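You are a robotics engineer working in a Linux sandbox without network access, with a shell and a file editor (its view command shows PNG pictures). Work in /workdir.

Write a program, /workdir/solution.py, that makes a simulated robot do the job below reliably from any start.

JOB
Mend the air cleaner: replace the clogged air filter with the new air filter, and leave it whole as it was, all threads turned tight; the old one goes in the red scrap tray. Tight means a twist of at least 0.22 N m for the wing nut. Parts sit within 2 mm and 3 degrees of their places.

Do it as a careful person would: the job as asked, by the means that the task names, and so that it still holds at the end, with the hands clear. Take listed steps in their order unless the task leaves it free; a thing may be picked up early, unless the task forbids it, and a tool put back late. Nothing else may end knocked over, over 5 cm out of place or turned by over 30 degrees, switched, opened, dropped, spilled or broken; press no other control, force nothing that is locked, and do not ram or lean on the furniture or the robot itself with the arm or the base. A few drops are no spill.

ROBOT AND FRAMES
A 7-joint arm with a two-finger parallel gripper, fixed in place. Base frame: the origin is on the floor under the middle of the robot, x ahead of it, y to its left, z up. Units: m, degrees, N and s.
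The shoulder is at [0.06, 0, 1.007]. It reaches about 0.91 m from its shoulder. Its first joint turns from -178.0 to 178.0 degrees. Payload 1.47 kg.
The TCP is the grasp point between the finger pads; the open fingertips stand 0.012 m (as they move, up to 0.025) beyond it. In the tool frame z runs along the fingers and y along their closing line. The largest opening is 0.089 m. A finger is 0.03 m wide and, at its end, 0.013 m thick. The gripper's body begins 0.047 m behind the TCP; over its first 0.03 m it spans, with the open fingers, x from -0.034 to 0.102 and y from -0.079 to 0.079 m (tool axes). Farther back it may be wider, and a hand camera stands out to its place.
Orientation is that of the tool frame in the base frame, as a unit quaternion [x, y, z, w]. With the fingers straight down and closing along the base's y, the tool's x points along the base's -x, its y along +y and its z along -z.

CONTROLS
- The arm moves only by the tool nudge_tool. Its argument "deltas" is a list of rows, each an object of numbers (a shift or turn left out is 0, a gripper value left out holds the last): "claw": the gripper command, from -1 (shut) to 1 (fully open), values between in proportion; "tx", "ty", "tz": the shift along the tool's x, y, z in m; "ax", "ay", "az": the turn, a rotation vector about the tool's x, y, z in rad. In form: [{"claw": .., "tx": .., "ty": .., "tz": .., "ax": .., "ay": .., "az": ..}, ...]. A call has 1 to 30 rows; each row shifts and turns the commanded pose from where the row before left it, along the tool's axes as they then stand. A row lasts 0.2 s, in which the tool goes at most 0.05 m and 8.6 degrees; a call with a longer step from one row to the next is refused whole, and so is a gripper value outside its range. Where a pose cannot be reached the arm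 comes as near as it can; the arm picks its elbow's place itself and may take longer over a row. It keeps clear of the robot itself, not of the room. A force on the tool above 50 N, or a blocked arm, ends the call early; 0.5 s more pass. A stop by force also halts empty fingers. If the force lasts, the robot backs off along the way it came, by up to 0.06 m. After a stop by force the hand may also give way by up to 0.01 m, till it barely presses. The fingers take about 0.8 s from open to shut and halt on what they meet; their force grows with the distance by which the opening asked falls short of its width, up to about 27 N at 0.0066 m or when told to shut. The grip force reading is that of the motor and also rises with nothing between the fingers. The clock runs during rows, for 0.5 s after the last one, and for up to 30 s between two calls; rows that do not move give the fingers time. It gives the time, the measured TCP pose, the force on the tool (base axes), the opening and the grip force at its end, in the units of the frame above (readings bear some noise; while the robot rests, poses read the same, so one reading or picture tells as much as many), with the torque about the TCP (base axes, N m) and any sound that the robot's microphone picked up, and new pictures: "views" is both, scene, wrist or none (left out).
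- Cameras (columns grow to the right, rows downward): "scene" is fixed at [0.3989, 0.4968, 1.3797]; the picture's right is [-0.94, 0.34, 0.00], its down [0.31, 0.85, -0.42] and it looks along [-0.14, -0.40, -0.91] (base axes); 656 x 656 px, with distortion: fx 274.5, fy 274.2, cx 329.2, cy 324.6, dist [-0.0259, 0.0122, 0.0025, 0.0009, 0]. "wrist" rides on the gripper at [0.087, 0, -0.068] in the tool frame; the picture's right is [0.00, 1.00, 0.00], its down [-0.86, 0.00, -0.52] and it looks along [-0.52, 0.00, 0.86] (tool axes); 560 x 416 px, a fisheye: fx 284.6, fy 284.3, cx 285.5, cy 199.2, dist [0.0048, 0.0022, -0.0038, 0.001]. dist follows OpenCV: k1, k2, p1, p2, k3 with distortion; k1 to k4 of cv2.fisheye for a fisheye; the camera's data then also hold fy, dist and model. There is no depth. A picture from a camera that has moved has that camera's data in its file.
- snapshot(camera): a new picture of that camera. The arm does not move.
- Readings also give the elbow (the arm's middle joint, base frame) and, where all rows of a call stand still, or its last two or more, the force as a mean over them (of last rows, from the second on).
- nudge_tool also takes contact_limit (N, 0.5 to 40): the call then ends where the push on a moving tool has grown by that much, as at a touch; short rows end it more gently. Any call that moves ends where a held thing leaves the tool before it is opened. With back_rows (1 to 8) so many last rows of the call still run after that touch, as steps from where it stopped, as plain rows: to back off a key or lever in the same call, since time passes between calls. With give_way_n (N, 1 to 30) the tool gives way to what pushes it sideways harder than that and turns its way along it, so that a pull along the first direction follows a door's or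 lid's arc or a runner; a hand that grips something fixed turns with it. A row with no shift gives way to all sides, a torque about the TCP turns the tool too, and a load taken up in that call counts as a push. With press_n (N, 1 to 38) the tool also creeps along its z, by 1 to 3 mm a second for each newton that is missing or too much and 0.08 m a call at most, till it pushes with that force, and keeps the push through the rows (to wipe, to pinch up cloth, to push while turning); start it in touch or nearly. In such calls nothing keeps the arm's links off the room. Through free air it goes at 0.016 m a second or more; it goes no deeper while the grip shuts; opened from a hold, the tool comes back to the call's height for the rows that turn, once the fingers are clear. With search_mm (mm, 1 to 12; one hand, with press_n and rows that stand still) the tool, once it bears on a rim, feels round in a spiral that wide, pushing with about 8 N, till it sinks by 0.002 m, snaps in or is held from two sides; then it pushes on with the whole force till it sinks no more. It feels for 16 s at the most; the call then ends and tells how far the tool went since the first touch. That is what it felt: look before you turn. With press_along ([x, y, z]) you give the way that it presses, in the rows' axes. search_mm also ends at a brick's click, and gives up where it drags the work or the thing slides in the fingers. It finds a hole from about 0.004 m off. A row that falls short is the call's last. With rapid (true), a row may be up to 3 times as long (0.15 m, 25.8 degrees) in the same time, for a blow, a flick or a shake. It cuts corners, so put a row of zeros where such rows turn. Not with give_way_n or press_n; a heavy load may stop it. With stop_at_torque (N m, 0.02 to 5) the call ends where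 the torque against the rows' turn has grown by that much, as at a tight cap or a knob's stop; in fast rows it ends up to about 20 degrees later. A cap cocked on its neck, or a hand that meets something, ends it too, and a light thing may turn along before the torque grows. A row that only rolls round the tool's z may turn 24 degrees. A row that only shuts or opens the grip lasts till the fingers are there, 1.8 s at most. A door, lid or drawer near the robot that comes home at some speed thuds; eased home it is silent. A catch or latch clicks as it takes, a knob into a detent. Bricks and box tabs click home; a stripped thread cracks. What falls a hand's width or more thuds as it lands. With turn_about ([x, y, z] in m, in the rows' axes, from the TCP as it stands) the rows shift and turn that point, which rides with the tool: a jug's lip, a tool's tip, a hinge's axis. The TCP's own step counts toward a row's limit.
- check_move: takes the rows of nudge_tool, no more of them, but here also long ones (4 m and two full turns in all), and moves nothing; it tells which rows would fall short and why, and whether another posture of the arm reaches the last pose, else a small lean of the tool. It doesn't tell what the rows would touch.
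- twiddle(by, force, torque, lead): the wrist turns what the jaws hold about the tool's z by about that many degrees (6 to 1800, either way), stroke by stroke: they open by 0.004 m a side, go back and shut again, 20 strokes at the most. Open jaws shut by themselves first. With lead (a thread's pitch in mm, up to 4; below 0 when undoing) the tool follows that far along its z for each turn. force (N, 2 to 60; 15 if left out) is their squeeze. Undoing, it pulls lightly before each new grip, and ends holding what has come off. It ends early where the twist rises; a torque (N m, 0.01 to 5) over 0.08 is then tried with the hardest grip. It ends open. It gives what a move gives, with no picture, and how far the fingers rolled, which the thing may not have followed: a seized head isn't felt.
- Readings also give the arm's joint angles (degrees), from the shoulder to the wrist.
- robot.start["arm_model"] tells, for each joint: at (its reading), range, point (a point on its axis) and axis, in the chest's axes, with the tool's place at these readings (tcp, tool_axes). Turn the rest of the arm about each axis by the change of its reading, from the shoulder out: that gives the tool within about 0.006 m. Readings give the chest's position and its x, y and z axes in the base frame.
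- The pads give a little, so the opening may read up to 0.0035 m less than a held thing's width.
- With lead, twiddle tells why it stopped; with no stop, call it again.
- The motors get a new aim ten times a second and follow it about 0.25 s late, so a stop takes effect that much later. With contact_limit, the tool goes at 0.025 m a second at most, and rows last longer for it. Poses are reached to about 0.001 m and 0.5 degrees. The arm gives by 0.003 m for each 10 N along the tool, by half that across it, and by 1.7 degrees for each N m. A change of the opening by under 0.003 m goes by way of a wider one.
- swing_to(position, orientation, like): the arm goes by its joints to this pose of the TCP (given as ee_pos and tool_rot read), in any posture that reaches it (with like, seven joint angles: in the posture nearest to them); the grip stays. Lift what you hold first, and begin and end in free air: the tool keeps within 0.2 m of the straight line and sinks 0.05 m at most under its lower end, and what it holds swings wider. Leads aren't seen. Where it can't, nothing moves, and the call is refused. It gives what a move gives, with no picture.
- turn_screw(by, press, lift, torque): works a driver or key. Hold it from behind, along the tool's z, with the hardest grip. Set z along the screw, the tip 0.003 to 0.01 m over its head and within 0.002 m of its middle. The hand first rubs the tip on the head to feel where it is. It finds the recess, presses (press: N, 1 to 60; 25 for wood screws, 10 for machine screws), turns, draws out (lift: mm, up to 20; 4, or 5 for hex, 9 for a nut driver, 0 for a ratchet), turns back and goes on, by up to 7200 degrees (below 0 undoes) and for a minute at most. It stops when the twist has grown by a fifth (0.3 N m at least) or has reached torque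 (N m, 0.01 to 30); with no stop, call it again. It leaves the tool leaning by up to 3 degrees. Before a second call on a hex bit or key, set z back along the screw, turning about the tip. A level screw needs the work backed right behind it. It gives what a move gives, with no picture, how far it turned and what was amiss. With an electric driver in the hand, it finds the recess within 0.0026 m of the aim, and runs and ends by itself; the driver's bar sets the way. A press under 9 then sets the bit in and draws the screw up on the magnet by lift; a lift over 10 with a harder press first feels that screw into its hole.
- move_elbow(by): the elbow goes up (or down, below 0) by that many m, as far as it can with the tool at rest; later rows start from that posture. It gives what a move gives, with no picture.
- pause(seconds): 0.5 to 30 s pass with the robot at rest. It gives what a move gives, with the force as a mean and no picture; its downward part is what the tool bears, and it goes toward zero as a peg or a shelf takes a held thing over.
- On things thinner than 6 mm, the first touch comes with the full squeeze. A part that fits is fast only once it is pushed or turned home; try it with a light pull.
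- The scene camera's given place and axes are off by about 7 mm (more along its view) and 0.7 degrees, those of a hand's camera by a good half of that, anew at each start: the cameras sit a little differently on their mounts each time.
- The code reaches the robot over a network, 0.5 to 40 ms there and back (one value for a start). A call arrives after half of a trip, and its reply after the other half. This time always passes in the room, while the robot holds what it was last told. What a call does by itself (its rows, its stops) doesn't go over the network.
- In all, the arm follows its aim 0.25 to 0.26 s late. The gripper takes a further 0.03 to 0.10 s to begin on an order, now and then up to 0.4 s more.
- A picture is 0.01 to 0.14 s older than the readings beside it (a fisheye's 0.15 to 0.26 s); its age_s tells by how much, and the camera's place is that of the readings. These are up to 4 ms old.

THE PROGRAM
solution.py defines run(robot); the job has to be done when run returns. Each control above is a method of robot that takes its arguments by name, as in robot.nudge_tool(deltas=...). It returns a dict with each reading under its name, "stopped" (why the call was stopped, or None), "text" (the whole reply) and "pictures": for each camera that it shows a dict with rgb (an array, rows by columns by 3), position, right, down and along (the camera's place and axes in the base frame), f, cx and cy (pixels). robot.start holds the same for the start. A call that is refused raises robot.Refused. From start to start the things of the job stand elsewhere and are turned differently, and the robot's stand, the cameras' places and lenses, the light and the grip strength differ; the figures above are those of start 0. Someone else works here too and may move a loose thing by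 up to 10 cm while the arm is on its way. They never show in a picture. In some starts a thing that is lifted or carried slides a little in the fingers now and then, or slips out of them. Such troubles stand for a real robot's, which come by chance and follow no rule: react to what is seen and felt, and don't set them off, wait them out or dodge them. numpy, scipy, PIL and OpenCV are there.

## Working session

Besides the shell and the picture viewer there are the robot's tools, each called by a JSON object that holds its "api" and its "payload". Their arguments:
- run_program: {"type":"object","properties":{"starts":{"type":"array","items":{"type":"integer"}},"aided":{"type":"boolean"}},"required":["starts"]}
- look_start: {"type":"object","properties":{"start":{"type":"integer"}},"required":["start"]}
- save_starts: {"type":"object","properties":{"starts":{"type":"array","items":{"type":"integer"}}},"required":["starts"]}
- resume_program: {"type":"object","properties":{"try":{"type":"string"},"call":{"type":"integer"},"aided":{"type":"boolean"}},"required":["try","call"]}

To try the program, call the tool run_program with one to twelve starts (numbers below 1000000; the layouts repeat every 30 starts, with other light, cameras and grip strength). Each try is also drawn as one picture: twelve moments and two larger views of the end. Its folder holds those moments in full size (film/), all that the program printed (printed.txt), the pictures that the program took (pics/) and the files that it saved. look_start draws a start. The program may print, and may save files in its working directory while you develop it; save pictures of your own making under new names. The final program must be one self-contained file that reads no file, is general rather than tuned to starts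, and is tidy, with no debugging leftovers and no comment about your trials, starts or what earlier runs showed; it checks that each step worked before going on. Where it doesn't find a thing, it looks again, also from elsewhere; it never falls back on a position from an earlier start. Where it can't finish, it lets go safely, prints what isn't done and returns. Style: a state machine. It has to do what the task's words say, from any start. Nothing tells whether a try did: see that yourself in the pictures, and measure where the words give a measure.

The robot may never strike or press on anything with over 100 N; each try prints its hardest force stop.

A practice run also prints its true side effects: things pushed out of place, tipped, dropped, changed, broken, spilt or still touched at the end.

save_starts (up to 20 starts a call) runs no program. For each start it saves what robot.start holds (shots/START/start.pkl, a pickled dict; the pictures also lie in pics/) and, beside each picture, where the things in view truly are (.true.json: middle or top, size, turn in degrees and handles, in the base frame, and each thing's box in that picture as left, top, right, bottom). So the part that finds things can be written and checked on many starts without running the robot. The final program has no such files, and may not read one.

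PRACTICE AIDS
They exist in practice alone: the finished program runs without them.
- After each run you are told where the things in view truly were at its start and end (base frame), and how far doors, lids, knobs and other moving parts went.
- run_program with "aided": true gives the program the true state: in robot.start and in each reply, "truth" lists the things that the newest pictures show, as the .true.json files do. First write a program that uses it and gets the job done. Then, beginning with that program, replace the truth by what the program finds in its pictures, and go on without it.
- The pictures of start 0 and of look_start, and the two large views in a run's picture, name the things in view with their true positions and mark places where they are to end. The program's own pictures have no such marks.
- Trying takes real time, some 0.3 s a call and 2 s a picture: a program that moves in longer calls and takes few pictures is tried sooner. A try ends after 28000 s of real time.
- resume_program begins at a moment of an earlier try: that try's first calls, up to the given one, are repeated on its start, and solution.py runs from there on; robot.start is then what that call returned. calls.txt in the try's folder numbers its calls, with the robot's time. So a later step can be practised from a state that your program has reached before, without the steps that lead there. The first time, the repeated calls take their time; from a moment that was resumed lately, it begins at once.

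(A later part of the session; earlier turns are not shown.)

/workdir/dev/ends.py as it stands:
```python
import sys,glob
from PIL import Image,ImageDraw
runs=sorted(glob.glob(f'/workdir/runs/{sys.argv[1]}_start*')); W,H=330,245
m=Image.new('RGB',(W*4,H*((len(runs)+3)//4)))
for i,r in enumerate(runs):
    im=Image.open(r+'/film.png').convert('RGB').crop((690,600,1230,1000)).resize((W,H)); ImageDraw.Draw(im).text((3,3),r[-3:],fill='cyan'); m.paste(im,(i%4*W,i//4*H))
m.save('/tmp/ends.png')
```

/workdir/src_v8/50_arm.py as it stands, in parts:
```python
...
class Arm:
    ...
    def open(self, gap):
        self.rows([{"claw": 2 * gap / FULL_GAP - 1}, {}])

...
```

View /tmp/m.png

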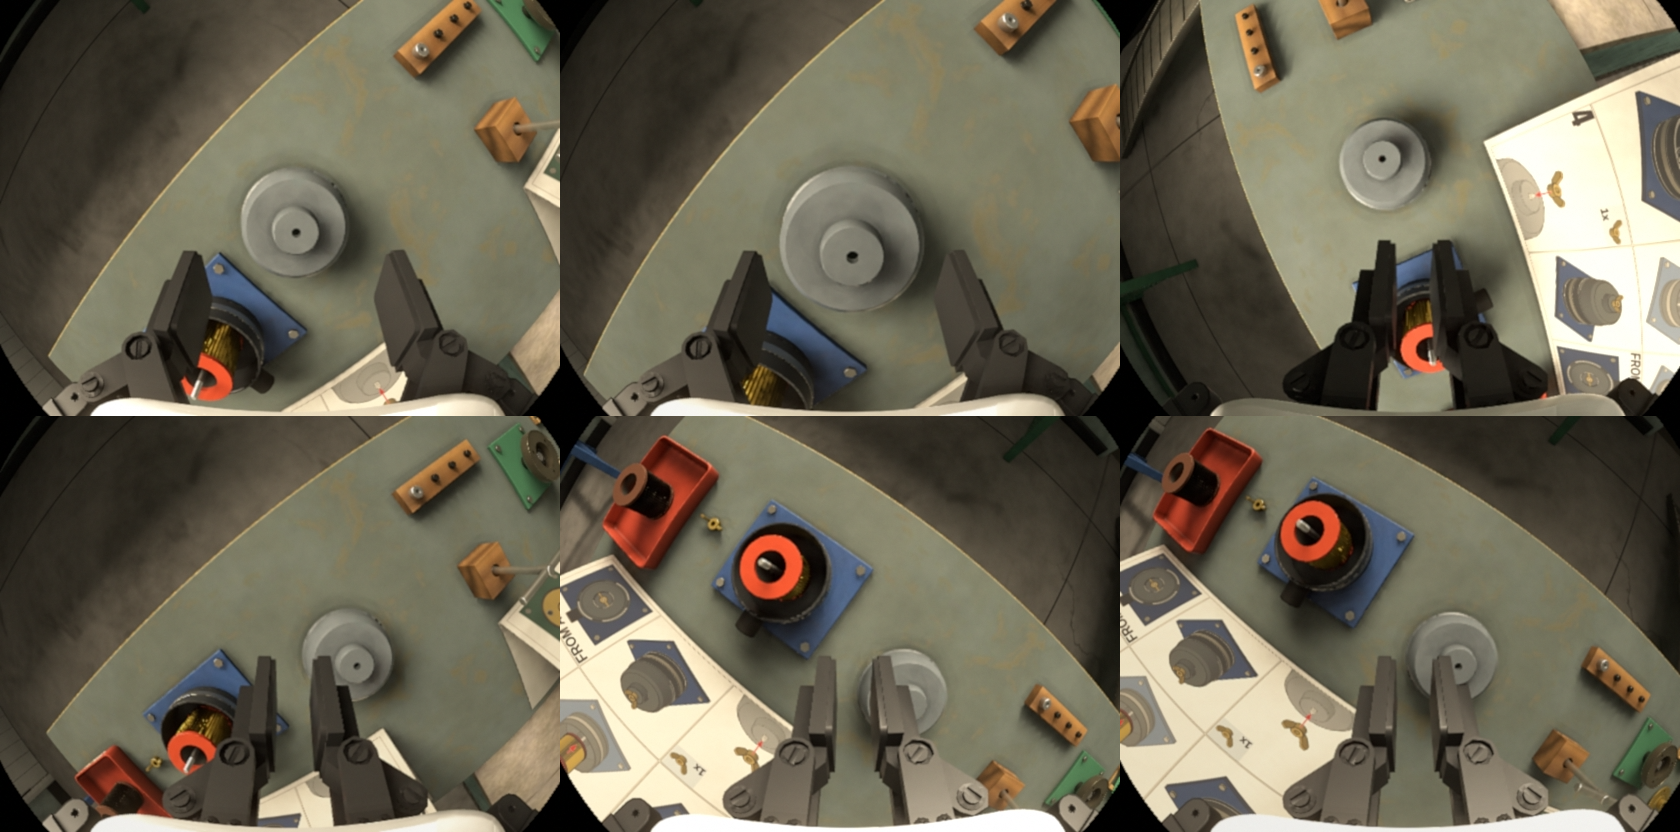

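{"api": "run_program", "payload": {"starts": [241,243,245,246,247,249,250,251,253]}}

```text
start 241: the program ran to its end; ended at 864 s after 477 calls; force stops 0; side effects: none; picture: runs/062_start241/film.png
truly, at the start (base frame, m): new air filter middle [0.625, 0.278, 0.775], turned 180.0 degrees; air cleaner cover middle [0.527, 0.414, 0.814], turned 135.0 degrees; wing nut middle [0.527, 0.414, 0.851], turned 135.0 degrees; scrap top [0.399, 0.542, 0.744], turned 122.0 degrees; air cleaner leaflet middle [0.404, 0.22, 0.873], turned 139.0 degrees; short socket wrench middle [0.757, 0.092, 0.807], turned -135.0 degrees
truly, at the end (base frame, m): air cleaner cover middle [0.527, 0.413, 0.814], turned -82.0 degrees; wing nut middle [0.527, 0.414, 0.851], turned 100.0 degrees; clogged air filter middle [0.396, 0.543, 0.779], turned 135.0 degrees; air cleaner leaflet middle [0.404, 0.22, 0.873], turned 139.0 degrees; red scrap tray middle [0.399, 0.542, 0.756], turned 122.0 degrees; short socket wrench middle [0.757, 0.092, 0.807], turned -135.0 degrees; oil plunger middle [0.83, 0.202, 0.756], turned 135.0 degrees
fit_cover: the cover is not in the fingers
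recover: the cover is not in the fingers
The air cleaner is mended.

start 243: the program ran to its end; ended at 811 s after 462 calls; force stops 0; side effects: none; picture: runs/062_start243/film.png
truly, at the start (base frame, m): new air filter middle [0.373, 0.597, 0.775], turned 151.0 degrees; air cleaner cover middle [0.23, 0.615, 0.814], turned 180.0 degrees; wing nut middle [0.23, 0.615, 0.851], turned 180.0 degrees; scrap top [0.03, 0.621, 0.744], turned 168.0 degrees; air cleaner leaflet middle [0.23, 0.374, 0.873], turned 180.0 degrees
truly, at the end (base frame, m): air cleaner cover middle [0.229, 0.615, 0.814], turned -79.0 degrees; wing nut middle [0.23, 0.615, 0.851], turned -20.0 degrees; clogged air filter middle [0.027, 0.621, 0.779], turned -180.0 degrees; scrap top [0.03, 0.621, 0.744], turned 168.0 degrees; air cleaner leaflet middle [0.23, 0.374, 0.873], turned 180.0 degrees; red scrap tray middle [0.03, 0.621, 0.756], turned 168.0 degrees; short socket wrench middle [0.62, 0.55, 0.807], turned -90.0 degrees; oil plunger middle [0.594, 0.68, 0.756], turned 180.0 degrees
fit_cover: the fingers did not close on the cover
The air cleaner is mended.

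start 245: the program ran to its end; ended at 705 s after 411 calls; force stops 0; side effects: none; picture: runs/062_start245/film.png
truly, at the start (base frame, m): new air filter middle [0.645, 0.305, 0.775], turned 160.0 degrees; air cleaner cover middle [0.527, 0.414, 0.814], turned 135.0 degrees; wing nut middle [0.527, 0.414, 0.851], turned 135.0 degrees; scrap top [0.422, 0.554, 0.744], turned 148.0 degrees; air cleaner leaflet middle [0.357, 0.244, 0.873], turned 135.0 degrees; red scrap tray middle [0.422, 0.554, 0.756], turned 148.0 degrees
truly, at the end (base frame, m): air cleaner cover middle [0.527, 0.414, 0.814], turned 132.0 degrees; wing nut middle [0.527, 0.414, 0.851], turned -52.0 degrees; clogged air filter middle [0.418, 0.555, 0.779], turned 135.0 degrees; scrap top [0.422, 0.554, 0.744], turned 148.0 degrees; red scrap tray middle [0.422, 0.554, 0.756], turned 148.0 degrees; air cleaner leaflet middle [0.357, 0.244, 0.873], turned 135.0 degrees; short socket wrench middle [0.757, 0.092, 0.807], turned -135.0 degrees
start_nut: a part slipped out of the fingers
The air cleaner is mended.

start 246: the program ran to its end; ended at 688 s after 404 calls; force stops 0; side effects: none; picture: runs/062_start246/film.png
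truly, at the start (base frame, m): new air filter middle [0.769, 0.02, 0.775], turned 178.0 degrees; air cleaner cover middle [0.704, 0.166, 0.814], turned 135.0 degrees; wing nut middle [0.704, 0.166, 0.851], turned 135.0 degrees; scrap top [0.583, 0.284, 0.744], turned 122.0 degrees; air cleaner leaflet middle [0.562, -0.017, 0.873], turned 135.0 degrees
truly, at the end (base frame, m): air cleaner cover middle [0.704, 0.167, 0.814], turned 149.0 degrees; wing nut middle [0.704, 0.166, 0.851], turned -80.0 degrees; clogged air filter middle [0.583, 0.284, 0.779], turned 150.0 degrees; scrap top [0.583, 0.284, 0.744], turned 122.0 degrees; air cleaner leaflet middle [0.562, -0.017, 0.873], turned 135.0 degrees; red scrap tray middle [0.583, 0.284, 0.756], turned 122.0 degrees; oil plunger middle [1.007, -0.045, 0.756], turned 135.0 degrees
The air cleaner is mended.

start 247: the program ran to its end; ended at 631 s after 368 calls; force stops 0; side effects: none; picture: runs/062_start247/film.png
truly, at the start (base frame, m): new air filter middle [0.687, -0.44, 0.775], turned 115.0 degrees; air cleaner cover middle [0.615, -0.28, 0.814], turned 90.0 degrees; wing nut middle [0.615, -0.28, 0.851], turned 90.0 degrees; scrap top [0.607, -0.099, 0.744], turned 100.0 degrees; air cleaner leaflet middle [0.395, -0.394, 0.873], turned 89.0 degrees
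truly, at the end (base frame, m): air cleaner cover middle [0.614, -0.28, 0.814], turned 90.0 degrees; wing nut middle [0.615, -0.28, 0.851], turned -121.0 degrees; clogged air filter middle [0.607, -0.096, 0.779], turned 90.0 degrees; scrap top [0.607, -0.099, 0.744], turned 100.0 degrees; red scrap tray middle [0.607, -0.099, 0.756], turned 100.0 degrees; air cleaner leaflet middle [0.395, -0.394, 0.873], turned 89.0 degrees; short socket wrench middle [0.55, -0.67, 0.807], turned -180.0 degrees
The air cleaner is mended.

start 249: the program ran to its end; ended at 652 s after 386 calls; force stops 0; side effects: none; picture: runs/062_start249/film.png
truly, at the start (base frame, m): new air filter middle [0.71, -0.389, 0.775], turned -12.0 degrees; air cleaner cover middle [0.615, -0.23, 0.814], turned 90.0 degrees; wing nut middle [0.615, -0.23, 0.851], turned 90.0 degrees; scrap top [0.622, -0.03, 0.744], turned 108.0 degrees; air cleaner leaflet middle [0.388, -0.243, 0.873], turned 88.0 degrees
truly, at the end (base frame, m): air cleaner cover middle [0.615, -0.23, 0.814], turned 89.0 degrees; wing nut middle [0.615, -0.23, 0.851], turned -119.0 degrees; clogged air filter middle [0.626, -0.025, 0.779], turned 90.0 degrees; scrap top [0.622, -0.03, 0.744], turned 108.0 degrees; air cleaner leaflet middle [0.388, -0.243, 0.873], turned 88.0 degrees; red scrap tray middle [0.622, -0.03, 0.756], turned 108.0 degrees; short socket wrench middle [0.55, -0.62, 0.807], turned 180.0 degrees
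The air cleaner is mended.

start 250: the program ran to its end; ended at 675 s after 410 calls; force stops 0; side effects: none; picture: runs/062_start250/film.png
truly, at the start (base frame, m): new air filter middle [0.783, 0.119, 0.775], turned -130.0 degrees; air cleaner cover middle [0.668, 0.202, 0.814], turned 135.0 degrees; wing nut middle [0.668, 0.202, 0.851], turned 135.0 degrees; scrap top [0.537, 0.325, 0.744], turned 146.0 degrees; air cleaner leaflet middle [0.491, 0.051, 0.873], turned 137.0 degrees
truly, at the end (base frame, m): air cleaner cover middle [0.668, 0.202, 0.814], turned 136.0 degrees; wing nut middle [0.668, 0.202, 0.851], turned -75.0 degrees; clogged air filter middle [0.535, 0.325, 0.779], turned 135.0 degrees; scrap top [0.537, 0.325, 0.744], turned 146.0 degrees; air cleaner leaflet middle [0.491, 0.051, 0.873], turned 137.0 degrees; red scrap tray middle [0.537, 0.325, 0.756], turned 146.0 degrees
The air cleaner is mended.

start 251: the program ran to its end; ended at 797 s after 443 calls; force stops 0; side effects: none; picture: runs/062_start251/film.png
truly, at the start (base frame, m): new air filter middle [0.401, 0.614, 0.775], turned -28.0 degrees; air cleaner cover middle [0.23, 0.615, 0.814], turned 180.0 degrees; wing nut middle [0.23, 0.615, 0.851], turned 180.0 degrees; scrap top [0.051, 0.606, 0.744], turned -175.0 degrees; air cleaner leaflet middle [0.23, 0.374, 0.873], turned 180.0 degrees; red scrap tray middle [0.051, 0.606, 0.756], turned -175.0 degrees
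truly, at the end (base frame, m): air cleaner cover middle [0.23, 0.615, 0.814], turned -180.0 degrees; wing nut middle [0.23, 0.615, 0.851], turned -20.0 degrees; clogged air filter middle [0.051, 0.607, 0.779], turned -135.0 degrees; air cleaner leaflet middle [0.23, 0.374, 0.873], turned 180.0 degrees; red scrap tray middle [0.051, 0.606, 0.756], turned -175.0 degrees; short socket wrench middle [0.62, 0.55, 0.807], turned -90.0 degrees; oil plunger middle [0.594, 0.68, 0.756], turned 180.0 degrees
start_nut: the wing nut is not in the fingers
The air cleaner is mended.

start 253: the program ran to its end; ended at 667 s after 399 calls; force stops 0; side effects: none; picture: runs/062_start253/film.png
truly, at the start (base frame, m): new air filter middle [0.77, 0.1, 0.775], turned -166.0 degrees; air cleaner cover middle [0.633, 0.308, 0.814], turned 135.0 degrees; wing nut middle [0.633, 0.308, 0.851], turned 135.0 degrees; scrap top [0.505, 0.421, 0.744], turned 124.0 degrees; air cleaner leaflet middle [0.481, 0.146, 0.873], turned 136.0 degrees
truly, at the end (base frame, m): air cleaner cover middle [0.632, 0.308, 0.814], turned 135.0 degrees; wing nut middle [0.633, 0.308, 0.851], turned -66.0 degrees; clogged air filter middle [0.505, 0.423, 0.779], turned 90.0 degrees; scrap top [0.505, 0.421, 0.744], turned 124.0 degrees; air cleaner leaflet middle [0.481, 0.146, 0.873], turned 136.0 degrees; red scrap tray middle [0.505, 0.421, 0.756], turned 124.0 degrees; short socket wrench middle [0.863, -0.014, 0.807], turned -135.0 degrees
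remove_cover: a part slipped out of the fingers
The air cleaner is mended.
```

View /workdir/runs/061_start240/film.png

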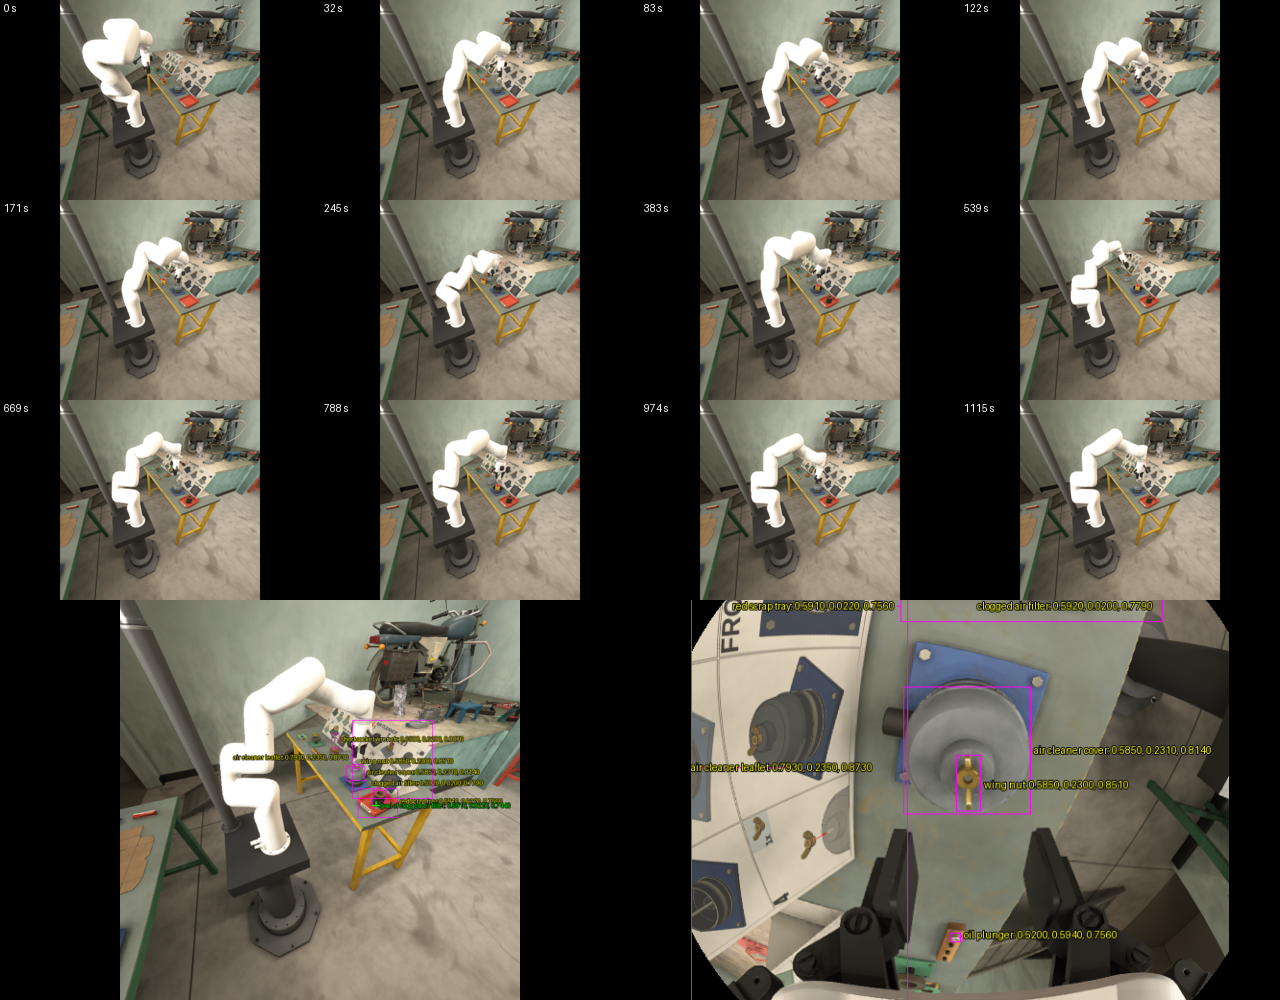

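```bash
cd /workdir && cmp solution.py /tmp/final_061.py && echo same && ls runs | tail -12
```

```text
same
061_start262
061_start264
061_start269
062_start241
062_start243
062_start245
062_start246
062_start247
062_start249
062_start250
062_start251
062_start253
```

{"api": "run_program", "payload": {"starts": [254,255,256,261,263,265,266,267,268]}}

```text
start 254: the program ran to its end; ended at 632 s after 379 calls; force stops 0; side effects: none; picture: runs/063_start254/film.png
truly, at the start (base frame, m): new air filter middle [0.603, -0.36, 0.775], turned 55.0 degrees; air cleaner cover middle [0.665, -0.18, 0.814], turned 90.0 degrees; wing nut middle [0.665, -0.18, 0.851], turned 90.0 degrees; scrap top [0.644, -0.011, 0.744], turned 109.0 degrees; air cleaner leaflet middle [0.424, -0.18, 0.873], turned 90.0 degrees; short socket wrench middle [0.6, -0.57, 0.807], turned -180.0 degrees
truly, at the end (base frame, m): air cleaner cover middle [0.665, -0.179, 0.814], turned 89.0 degrees; wing nut middle [0.665, -0.18, 0.851], turned -116.0 degrees; clogged air filter middle [0.647, -0.009, 0.779], turned 91.0 degrees; scrap top [0.644, -0.011, 0.744], turned 109.0 degrees; red scrap tray middle [0.644, -0.011, 0.756], turned 109.0 degrees; air cleaner leaflet middle [0.424, -0.18, 0.873], turned 90.0 degrees; short socket wrench middle [0.6, -0.57, 0.807], turned -180.0 degrees; oil plunger middle [0.73, -0.544, 0.756], turned 90.0 degrees
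The air cleaner is mended.

start 255: the program ran to its end; ended at 800 s after 449 calls; force stops 0; side effects: none; picture: runs/063_start255/film.png
truly, at the start (base frame, m): new air filter middle [0.749, 0.038, 0.775], turned -130.0 degrees; air cleaner cover middle [0.668, 0.202, 0.814], turned 135.0 degrees; wing nut middle [0.668, 0.202, 0.851], turned 135.0 degrees; scrap top [0.538, 0.35, 0.744], turned 126.0 degrees; air cleaner leaflet middle [0.526, 0.0, 0.873], turned 135.0 degrees; red scrap tray middle [0.538, 0.35, 0.756], turned 126.0 degrees
truly, at the end (base frame, m): air cleaner cover middle [0.669, 0.201, 0.814], turned 134.0 degrees; wing nut middle [0.668, 0.202, 0.851], turned -78.0 degrees; clogged air filter middle [0.538, 0.351, 0.779], turned -120.0 degrees; scrap top [0.538, 0.35, 0.744], turned 126.0 degrees; air cleaner leaflet middle [0.526, 0.0, 0.873], turned 135.0 degrees; red scrap tray middle [0.538, 0.35, 0.756], turned 126.0 degrees; short socket wrench middle [0.898, -0.12, 0.807], turned -135.0 degrees; oil plunger middle [0.972, -0.01, 0.756], turned 135.0 degrees
unscrew: the wing nut is not in the fingers
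The air cleaner is mended.

start 256: the program ran to its end; ended at 690 s after 410 calls; force stops 0; side effects: none; picture: runs/063_start256/film.png
truly, at the start (base frame, m): new air filter middle [0.776, 0.123, 0.775], turned -172.0 degrees; air cleaner cover middle [0.668, 0.202, 0.814], turned 135.0 degrees; wing nut middle [0.668, 0.202, 0.851], turned 135.0 degrees; scrap top [0.543, 0.362, 0.744], turned 123.0 degrees; air cleaner leaflet middle [0.453, 0.096, 0.873], turned 132.0 degrees
truly, at the end (base frame, m): air cleaner cover middle [0.668, 0.201, 0.814], turned 135.0 degrees; wing nut middle [0.668, 0.202, 0.851], turned -75.0 degrees; clogged air filter middle [0.546, 0.365, 0.779], turned 75.0 degrees; air cleaner leaflet middle [0.453, 0.096, 0.873], turned 132.0 degrees; red scrap tray middle [0.543, 0.362, 0.756], turned 123.0 degrees
The air cleaner is mended.

start 261: the program ran to its end; ended at 786 s after 443 calls; force stops 0; side effects: none; picture: runs/063_start261/film.png
truly, at the start (base frame, m): new air filter middle [0.166, 0.662, 0.775], turned -118.0 degrees; air cleaner cover middle [0.393, 0.505, 0.814], turned -45.0 degrees; wing nut middle [0.393, 0.505, 0.851], turned -45.0 degrees; scrap top [0.526, 0.391, 0.744], turned -34.0 degrees; red scrap tray middle [0.526, 0.391, 0.756], turned -34.0 degrees
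truly, at the end (base frame, m): air cleaner cover middle [0.393, 0.506, 0.814], turned -45.0 degrees; wing nut middle [0.393, 0.505, 0.851], turned -32.0 degrees; clogged air filter middle [0.531, 0.388, 0.779], turned -45.0 degrees; scrap top [0.526, 0.391, 0.744], turned -34.0 degrees; air cleaner leaflet middle [0.598, 0.622, 0.873], turned -43.0 degrees; red scrap tray middle [0.526, 0.391, 0.756], turned -34.0 degrees; short socket wrench middle [0.163, 0.827, 0.807], turned 45.0 degrees; oil plunger middle [0.089, 0.717, 0.756], turned -45.0 degrees; rotor screw middle [0.062, 0.744, 0.755], turned -45.0 degrees
fit_filter: a part slipped out of the fingers
start_nut: a part slipped out of the fingers
start_nut: a part slipped out of the fingers
The air cleaner is mended.

start 263: the program ran to its end; ended at 649 s after 377 calls; force stops 0; side effects: none; picture: runs/063_start263/film.png
truly, at the start (base frame, m): new air filter middle [0.593, -0.421, 0.775], turned -25.0 degrees; air cleaner cover middle [0.665, -0.18, 0.814], turned 90.0 degrees; wing nut middle [0.665, -0.18, 0.851], turned 90.0 degrees; scrap top [0.66, 0.028, 0.744], turned 76.0 degrees; air cleaner leaflet middle [0.44, -0.105, 0.873], turned 90.0 degrees
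truly, at the end (base frame, m): air cleaner cover middle [0.664, -0.18, 0.814], turned 88.0 degrees; wing nut middle [0.665, -0.18, 0.851], turned -109.0 degrees; clogged air filter middle [0.659, 0.029, 0.779], turned 90.0 degrees; scrap top [0.66, 0.028, 0.744], turned 76.0 degrees; air cleaner leaflet middle [0.44, -0.105, 0.873], turned 90.0 degrees; red scrap tray middle [0.66, 0.028, 0.756], turned 76.0 degrees; short socket wrench middle [0.6, -0.57, 0.807], turned -180.0 degrees
The air cleaner is mended.

start 265: the program ran to its end; ended at 620 s after 362 calls; force stops 0; side effects: none; picture: runs/063_start265/film.png
truly, at the start (base frame, m): new air filter middle [0.034, 0.683, 0.775], turned 162.0 degrees; air cleaner cover middle [0.18, 0.576, 0.814], turned -45.0 degrees; wing nut middle [0.18, 0.576, 0.851], turned -45.0 degrees; scrap top [0.318, 0.484, 0.744], turned -32.0 degrees; oil plunger middle [-0.123, 0.788, 0.756], turned -45.0 degrees; rotor screw middle [-0.15, 0.815, 0.755], turned -45.0 degrees
truly, at the end (base frame, m): air cleaner cover middle [0.181, 0.576, 0.814], turned -53.0 degrees; wing nut middle [0.18, 0.576, 0.851], turned -12.0 degrees; clogged air filter middle [0.32, 0.48, 0.779], turned -45.0 degrees; red scrap tray middle [0.318, 0.484, 0.756], turned -32.0 degrees; air cleaner leaflet middle [0.356, 0.739, 0.873], turned -46.0 degrees; short socket wrench middle [-0.049, 0.898, 0.807], turned 45.0 degrees; oil plunger middle [-0.123, 0.788, 0.756], turned -45.0 degrees
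The air cleaner is mended.

start 266: the program ran to its end; ended at 1355 s after 679 calls; force stops 0; side effects: none; picture: runs/063_start266/film.png
truly, at the start (base frame, m): new air filter middle [0.454, 0.548, 0.775], turned 150.0 degrees; air cleaner cover middle [0.23, 0.615, 0.814], turned 180.0 degrees; wing nut middle [0.23, 0.615, 0.851], turned 180.0 degrees; scrap top [0.027, 0.603, 0.744], turned 163.0 degrees; red scrap tray middle [0.027, 0.603, 0.756], turned 163.0 degrees; air cleaner leaflet middle [0.239, 0.384, 0.873], turned -179.0 degrees
truly, at the end (base frame, m): air cleaner cover middle [0.23, 0.615, 0.814], turned 168.0 degrees; wing nut middle [0.23, 0.615, 0.851], turned 165.0 degrees; clogged air filter middle [0.027, 0.602, 0.779], turned 180.0 degrees; scrap top [0.027, 0.603, 0.744], turned 163.0 degrees; air cleaner leaflet middle [0.238, 0.382, 0.873], turned -179.0 degrees; red scrap tray middle [0.027, 0.603, 0.756], turned 163.0 degrees; short socket wrench middle [0.62, 0.55, 0.807], turned -90.0 degrees; oil plunger middle [0.594, 0.68, 0.756], turned 180.0 degrees; rotor screw middle [0.632, 0.68, 0.755], turned 180.0 degrees
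fit_cover: a part slipped out of the fingers
recover: a part slipped out of the fingers
The air cleaner is mended.

start 267: the program ran to its end; ended at 630 s after 373 calls; force stops 0; side effects: none; picture: runs/063_start267/film.png
truly, at the start (base frame, m): new air filter middle [0.46, 0.572, 0.775], turned -58.0 degrees; air cleaner cover middle [0.28, 0.615, 0.814], turned 180.0 degrees; wing nut middle [0.28, 0.615, 0.851], turned 180.0 degrees; scrap top [0.076, 0.6, 0.744], turned -173.0 degrees; air cleaner leaflet middle [0.221, 0.384, 0.873], turned 177.0 degrees
truly, at the end (base frame, m): air cleaner cover middle [0.281, 0.615, 0.814], turned 179.0 degrees; wing nut middle [0.28, 0.615, 0.851], turned -22.0 degrees; clogged air filter middle [0.075, 0.6, 0.779], turned 177.0 degrees; scrap top [0.076, 0.6, 0.744], turned -173.0 degrees; air cleaner leaflet middle [0.221, 0.384, 0.873], turned 177.0 degrees; red scrap tray middle [0.076, 0.6, 0.756], turned -173.0 degrees; short socket wrench middle [0.67, 0.55, 0.807], turned -90.0 degrees; oil plunger middle [0.644, 0.68, 0.756], turned 180.0 degrees
scrap_old: a part slipped out of the fingers
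The air cleaner is mended.

start 268: the program ran to its end; ended at 656 s after 373 calls; force stops 0; side effects: none; picture: runs/063_start268/film.png
truly, at the start (base frame, m): new air filter middle [0.759, 0.224, 0.775], turned -166.0 degrees; air cleaner cover middle [0.633, 0.308, 0.814], turned 135.0 degrees; wing nut middle [0.633, 0.308, 0.851], turned 135.0 degrees; scrap top [0.484, 0.435, 0.744], turned 131.0 degrees; air cleaner leaflet middle [0.449, 0.158, 0.873], turned 136.0 degrees
truly, at the end (base frame, m): air cleaner cover middle [0.632, 0.308, 0.814], turned 135.0 degrees; wing nut middle [0.633, 0.308, 0.851], turned 115.0 degrees; clogged air filter middle [0.484, 0.436, 0.779], turned 120.0 degrees; air cleaner leaflet middle [0.449, 0.158, 0.873], turned 136.0 degrees; red scrap tray middle [0.484, 0.435, 0.756], turned 131.0 degrees; short socket wrench middle [0.863, -0.014, 0.807], turned -135.0 degrees
The air cleaner is mended.
```

```bash
cd /workdir && python3 dev/ends.py 062 && cp /tmp/ends.png /tmp/e62.png && python3 dev/ends.py 063 && cp /tmp/ends.png /tmp/e63.png; cat runs/06[123]_start*/printed.txt | sort | uniq -c; echo; grep -c -E "slipped out|is not in the fingers" runs/06[123]_start*/printed.txt | grep -v ":0"; ls runs/063_start266/pics | grep png | tr '\n' ' '
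```

```text
     30 The air cleaner is mended.
      2 fit_cover: a part slipped out of the fingers
      1 fit_cover: the cover is not in the fingers
      3 fit_cover: the fingers did not close on the cover
      3 fit_filter: a part slipped out of the fingers
      1 recover: a part slipped out of the fingers
      1 recover: the cover is not in the fingers
      1 remove_cover: a part slipped out of the fingers
      1 scrap_old: a part slipped out of the fingers
      4 start_nut: a part slipped out of the fingers
      1 start_nut: the fingers have no room at the wing nut
      1 start_nut: the wing nut is not in the fingers
      1 unscrew: the wing nut is not in the fingers

runs/061_start240/printed.txt:2
runs/061_start258/printed.txt:2
runs/062_start241/printed.txt:2
runs/062_start245/printed.txt:1
runs/062_start251/printed.txt:1
runs/062_start253/printed.txt:1
runs/063_start255/printed.txt:1
runs/063_start261/printed.txt:3
runs/063_start266/printed.txt:2
runs/063_start267/printed.txt:1
000_scene.png 000_wrist.png 001_scene.png 005_wrist.png 008_wrist.png 011_wrist.png 013_wrist.png 016_wrist.png 018_wrist.png 021_wrist.png 024_wrist.png 158_wrist.png 162_wrist.png 165_wrist.png 171_wrist.png 186_wrist.png 189_wrist.png 192_wrist.png 194_wrist.png 202_wrist.png 216_wrist.png 220_wrist.png 222_wrist.png 224_wrist.png 230_wrist.png 235_wrist.png 238_wrist.png 248_wrist.png 251_wrist.png 254_wrist.png 257_wrist.png 264_wrist.png 266_wrist.png 272_wrist.png 278_wrist.png 281_wrist.png 290_wrist.png 293_wrist.png 298_wrist.png 301_wrist.png 303_wrist.png 305_wrist.png 308_wrist.png 310_wrist.png 312_wrist.png 326_wrist.png 328_wrist.png 332_wrist.png 341_wrist.png 343_wrist.png 345_wrist.png 359_wrist.png 363_wrist.png 366_wrist.png 376_wrist.png 378_wrist.png 380_wrist.png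 392_wrist.png 394_wrist.png 398_wrist.png 408_wrist.png 410_wrist.png 412_wrist.png 424_wrist.png 427_wrist.png 430_wrist.png 438_wrist.png 440_wrist.png 442_wrist.png 454_wrist.png 458_wrist.png 461_wrist.png 471_wrist.png 473_wrist.png 475_wrist.png 483_wrist.png 486_wrist.png 489_wrist.png 496_wrist.png 498_wrist.png 500_wrist.png 513_wrist.png 516_wrist.png 522_wrist.png 524_wrist.png 526_wrist.png 529_wrist.png 531_wrist.png 533_wrist.png 544_wrist.png 548_wrist.png 550_wrist.png 558_wrist.png 560_wrist.png 562_wrist.png 567_wrist.png 570_wrist.png 578_wrist.png 581_wrist.png 584_wrist.png 588_wrist.png 591_wrist.png 596_wrist.png 600_wrist.png 602_wrist.png 610_wrist.png 613_wrist.png 618_wrist.png 620_wrist.png 637_wrist.png 741_wrist.png 
```

View /tmp/e62.png

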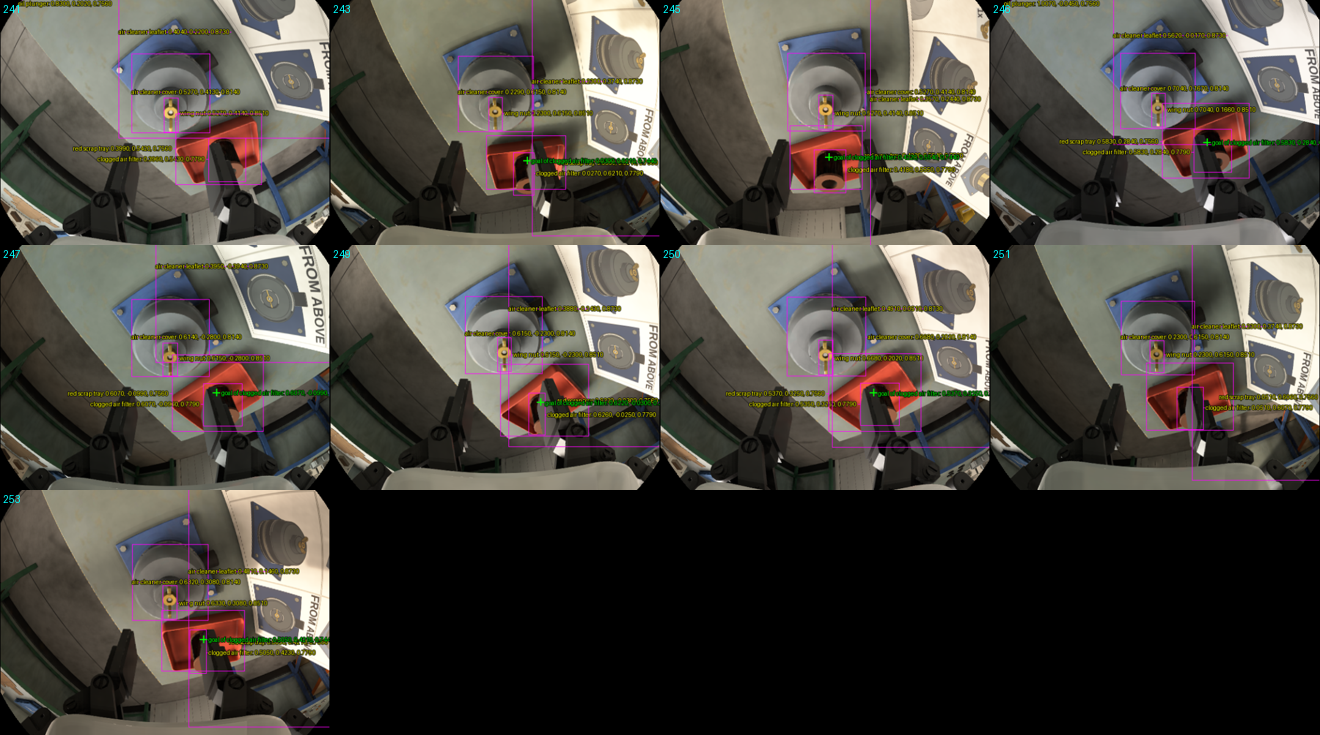

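View /tmp/e63.png

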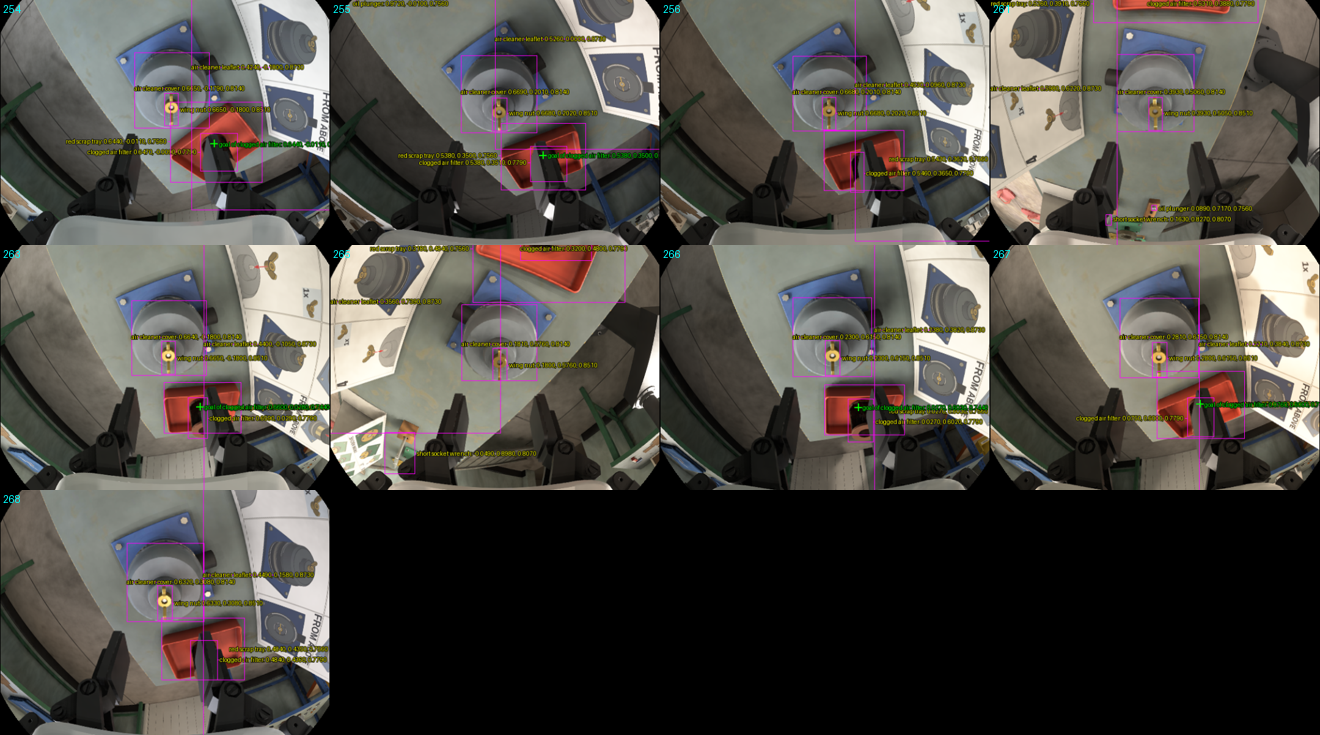

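```bash
cd /workdir && python3 - <<'E'
from PIL import Image, ImageDraw
ns=[281,290,293,298,303,310,326,328,332,343,359,366,378,394,410,427,440,458,473,486,498,513,524,548]
im=Image.new('RGB',(280*6,208*4))
for i,n in enumerate(ns):
    p=Image.open(f'runs/063_start266/pics/{n}_wrist.png').resize((280,208))
    ImageDraw.Draw(p).text((3,3),str(n),fill=(0,255,255))
    im.paste(p,(280*(i%6),208*(i//6)))
im.save('/tmp/m.png')
E
```

```text
(no output)
```

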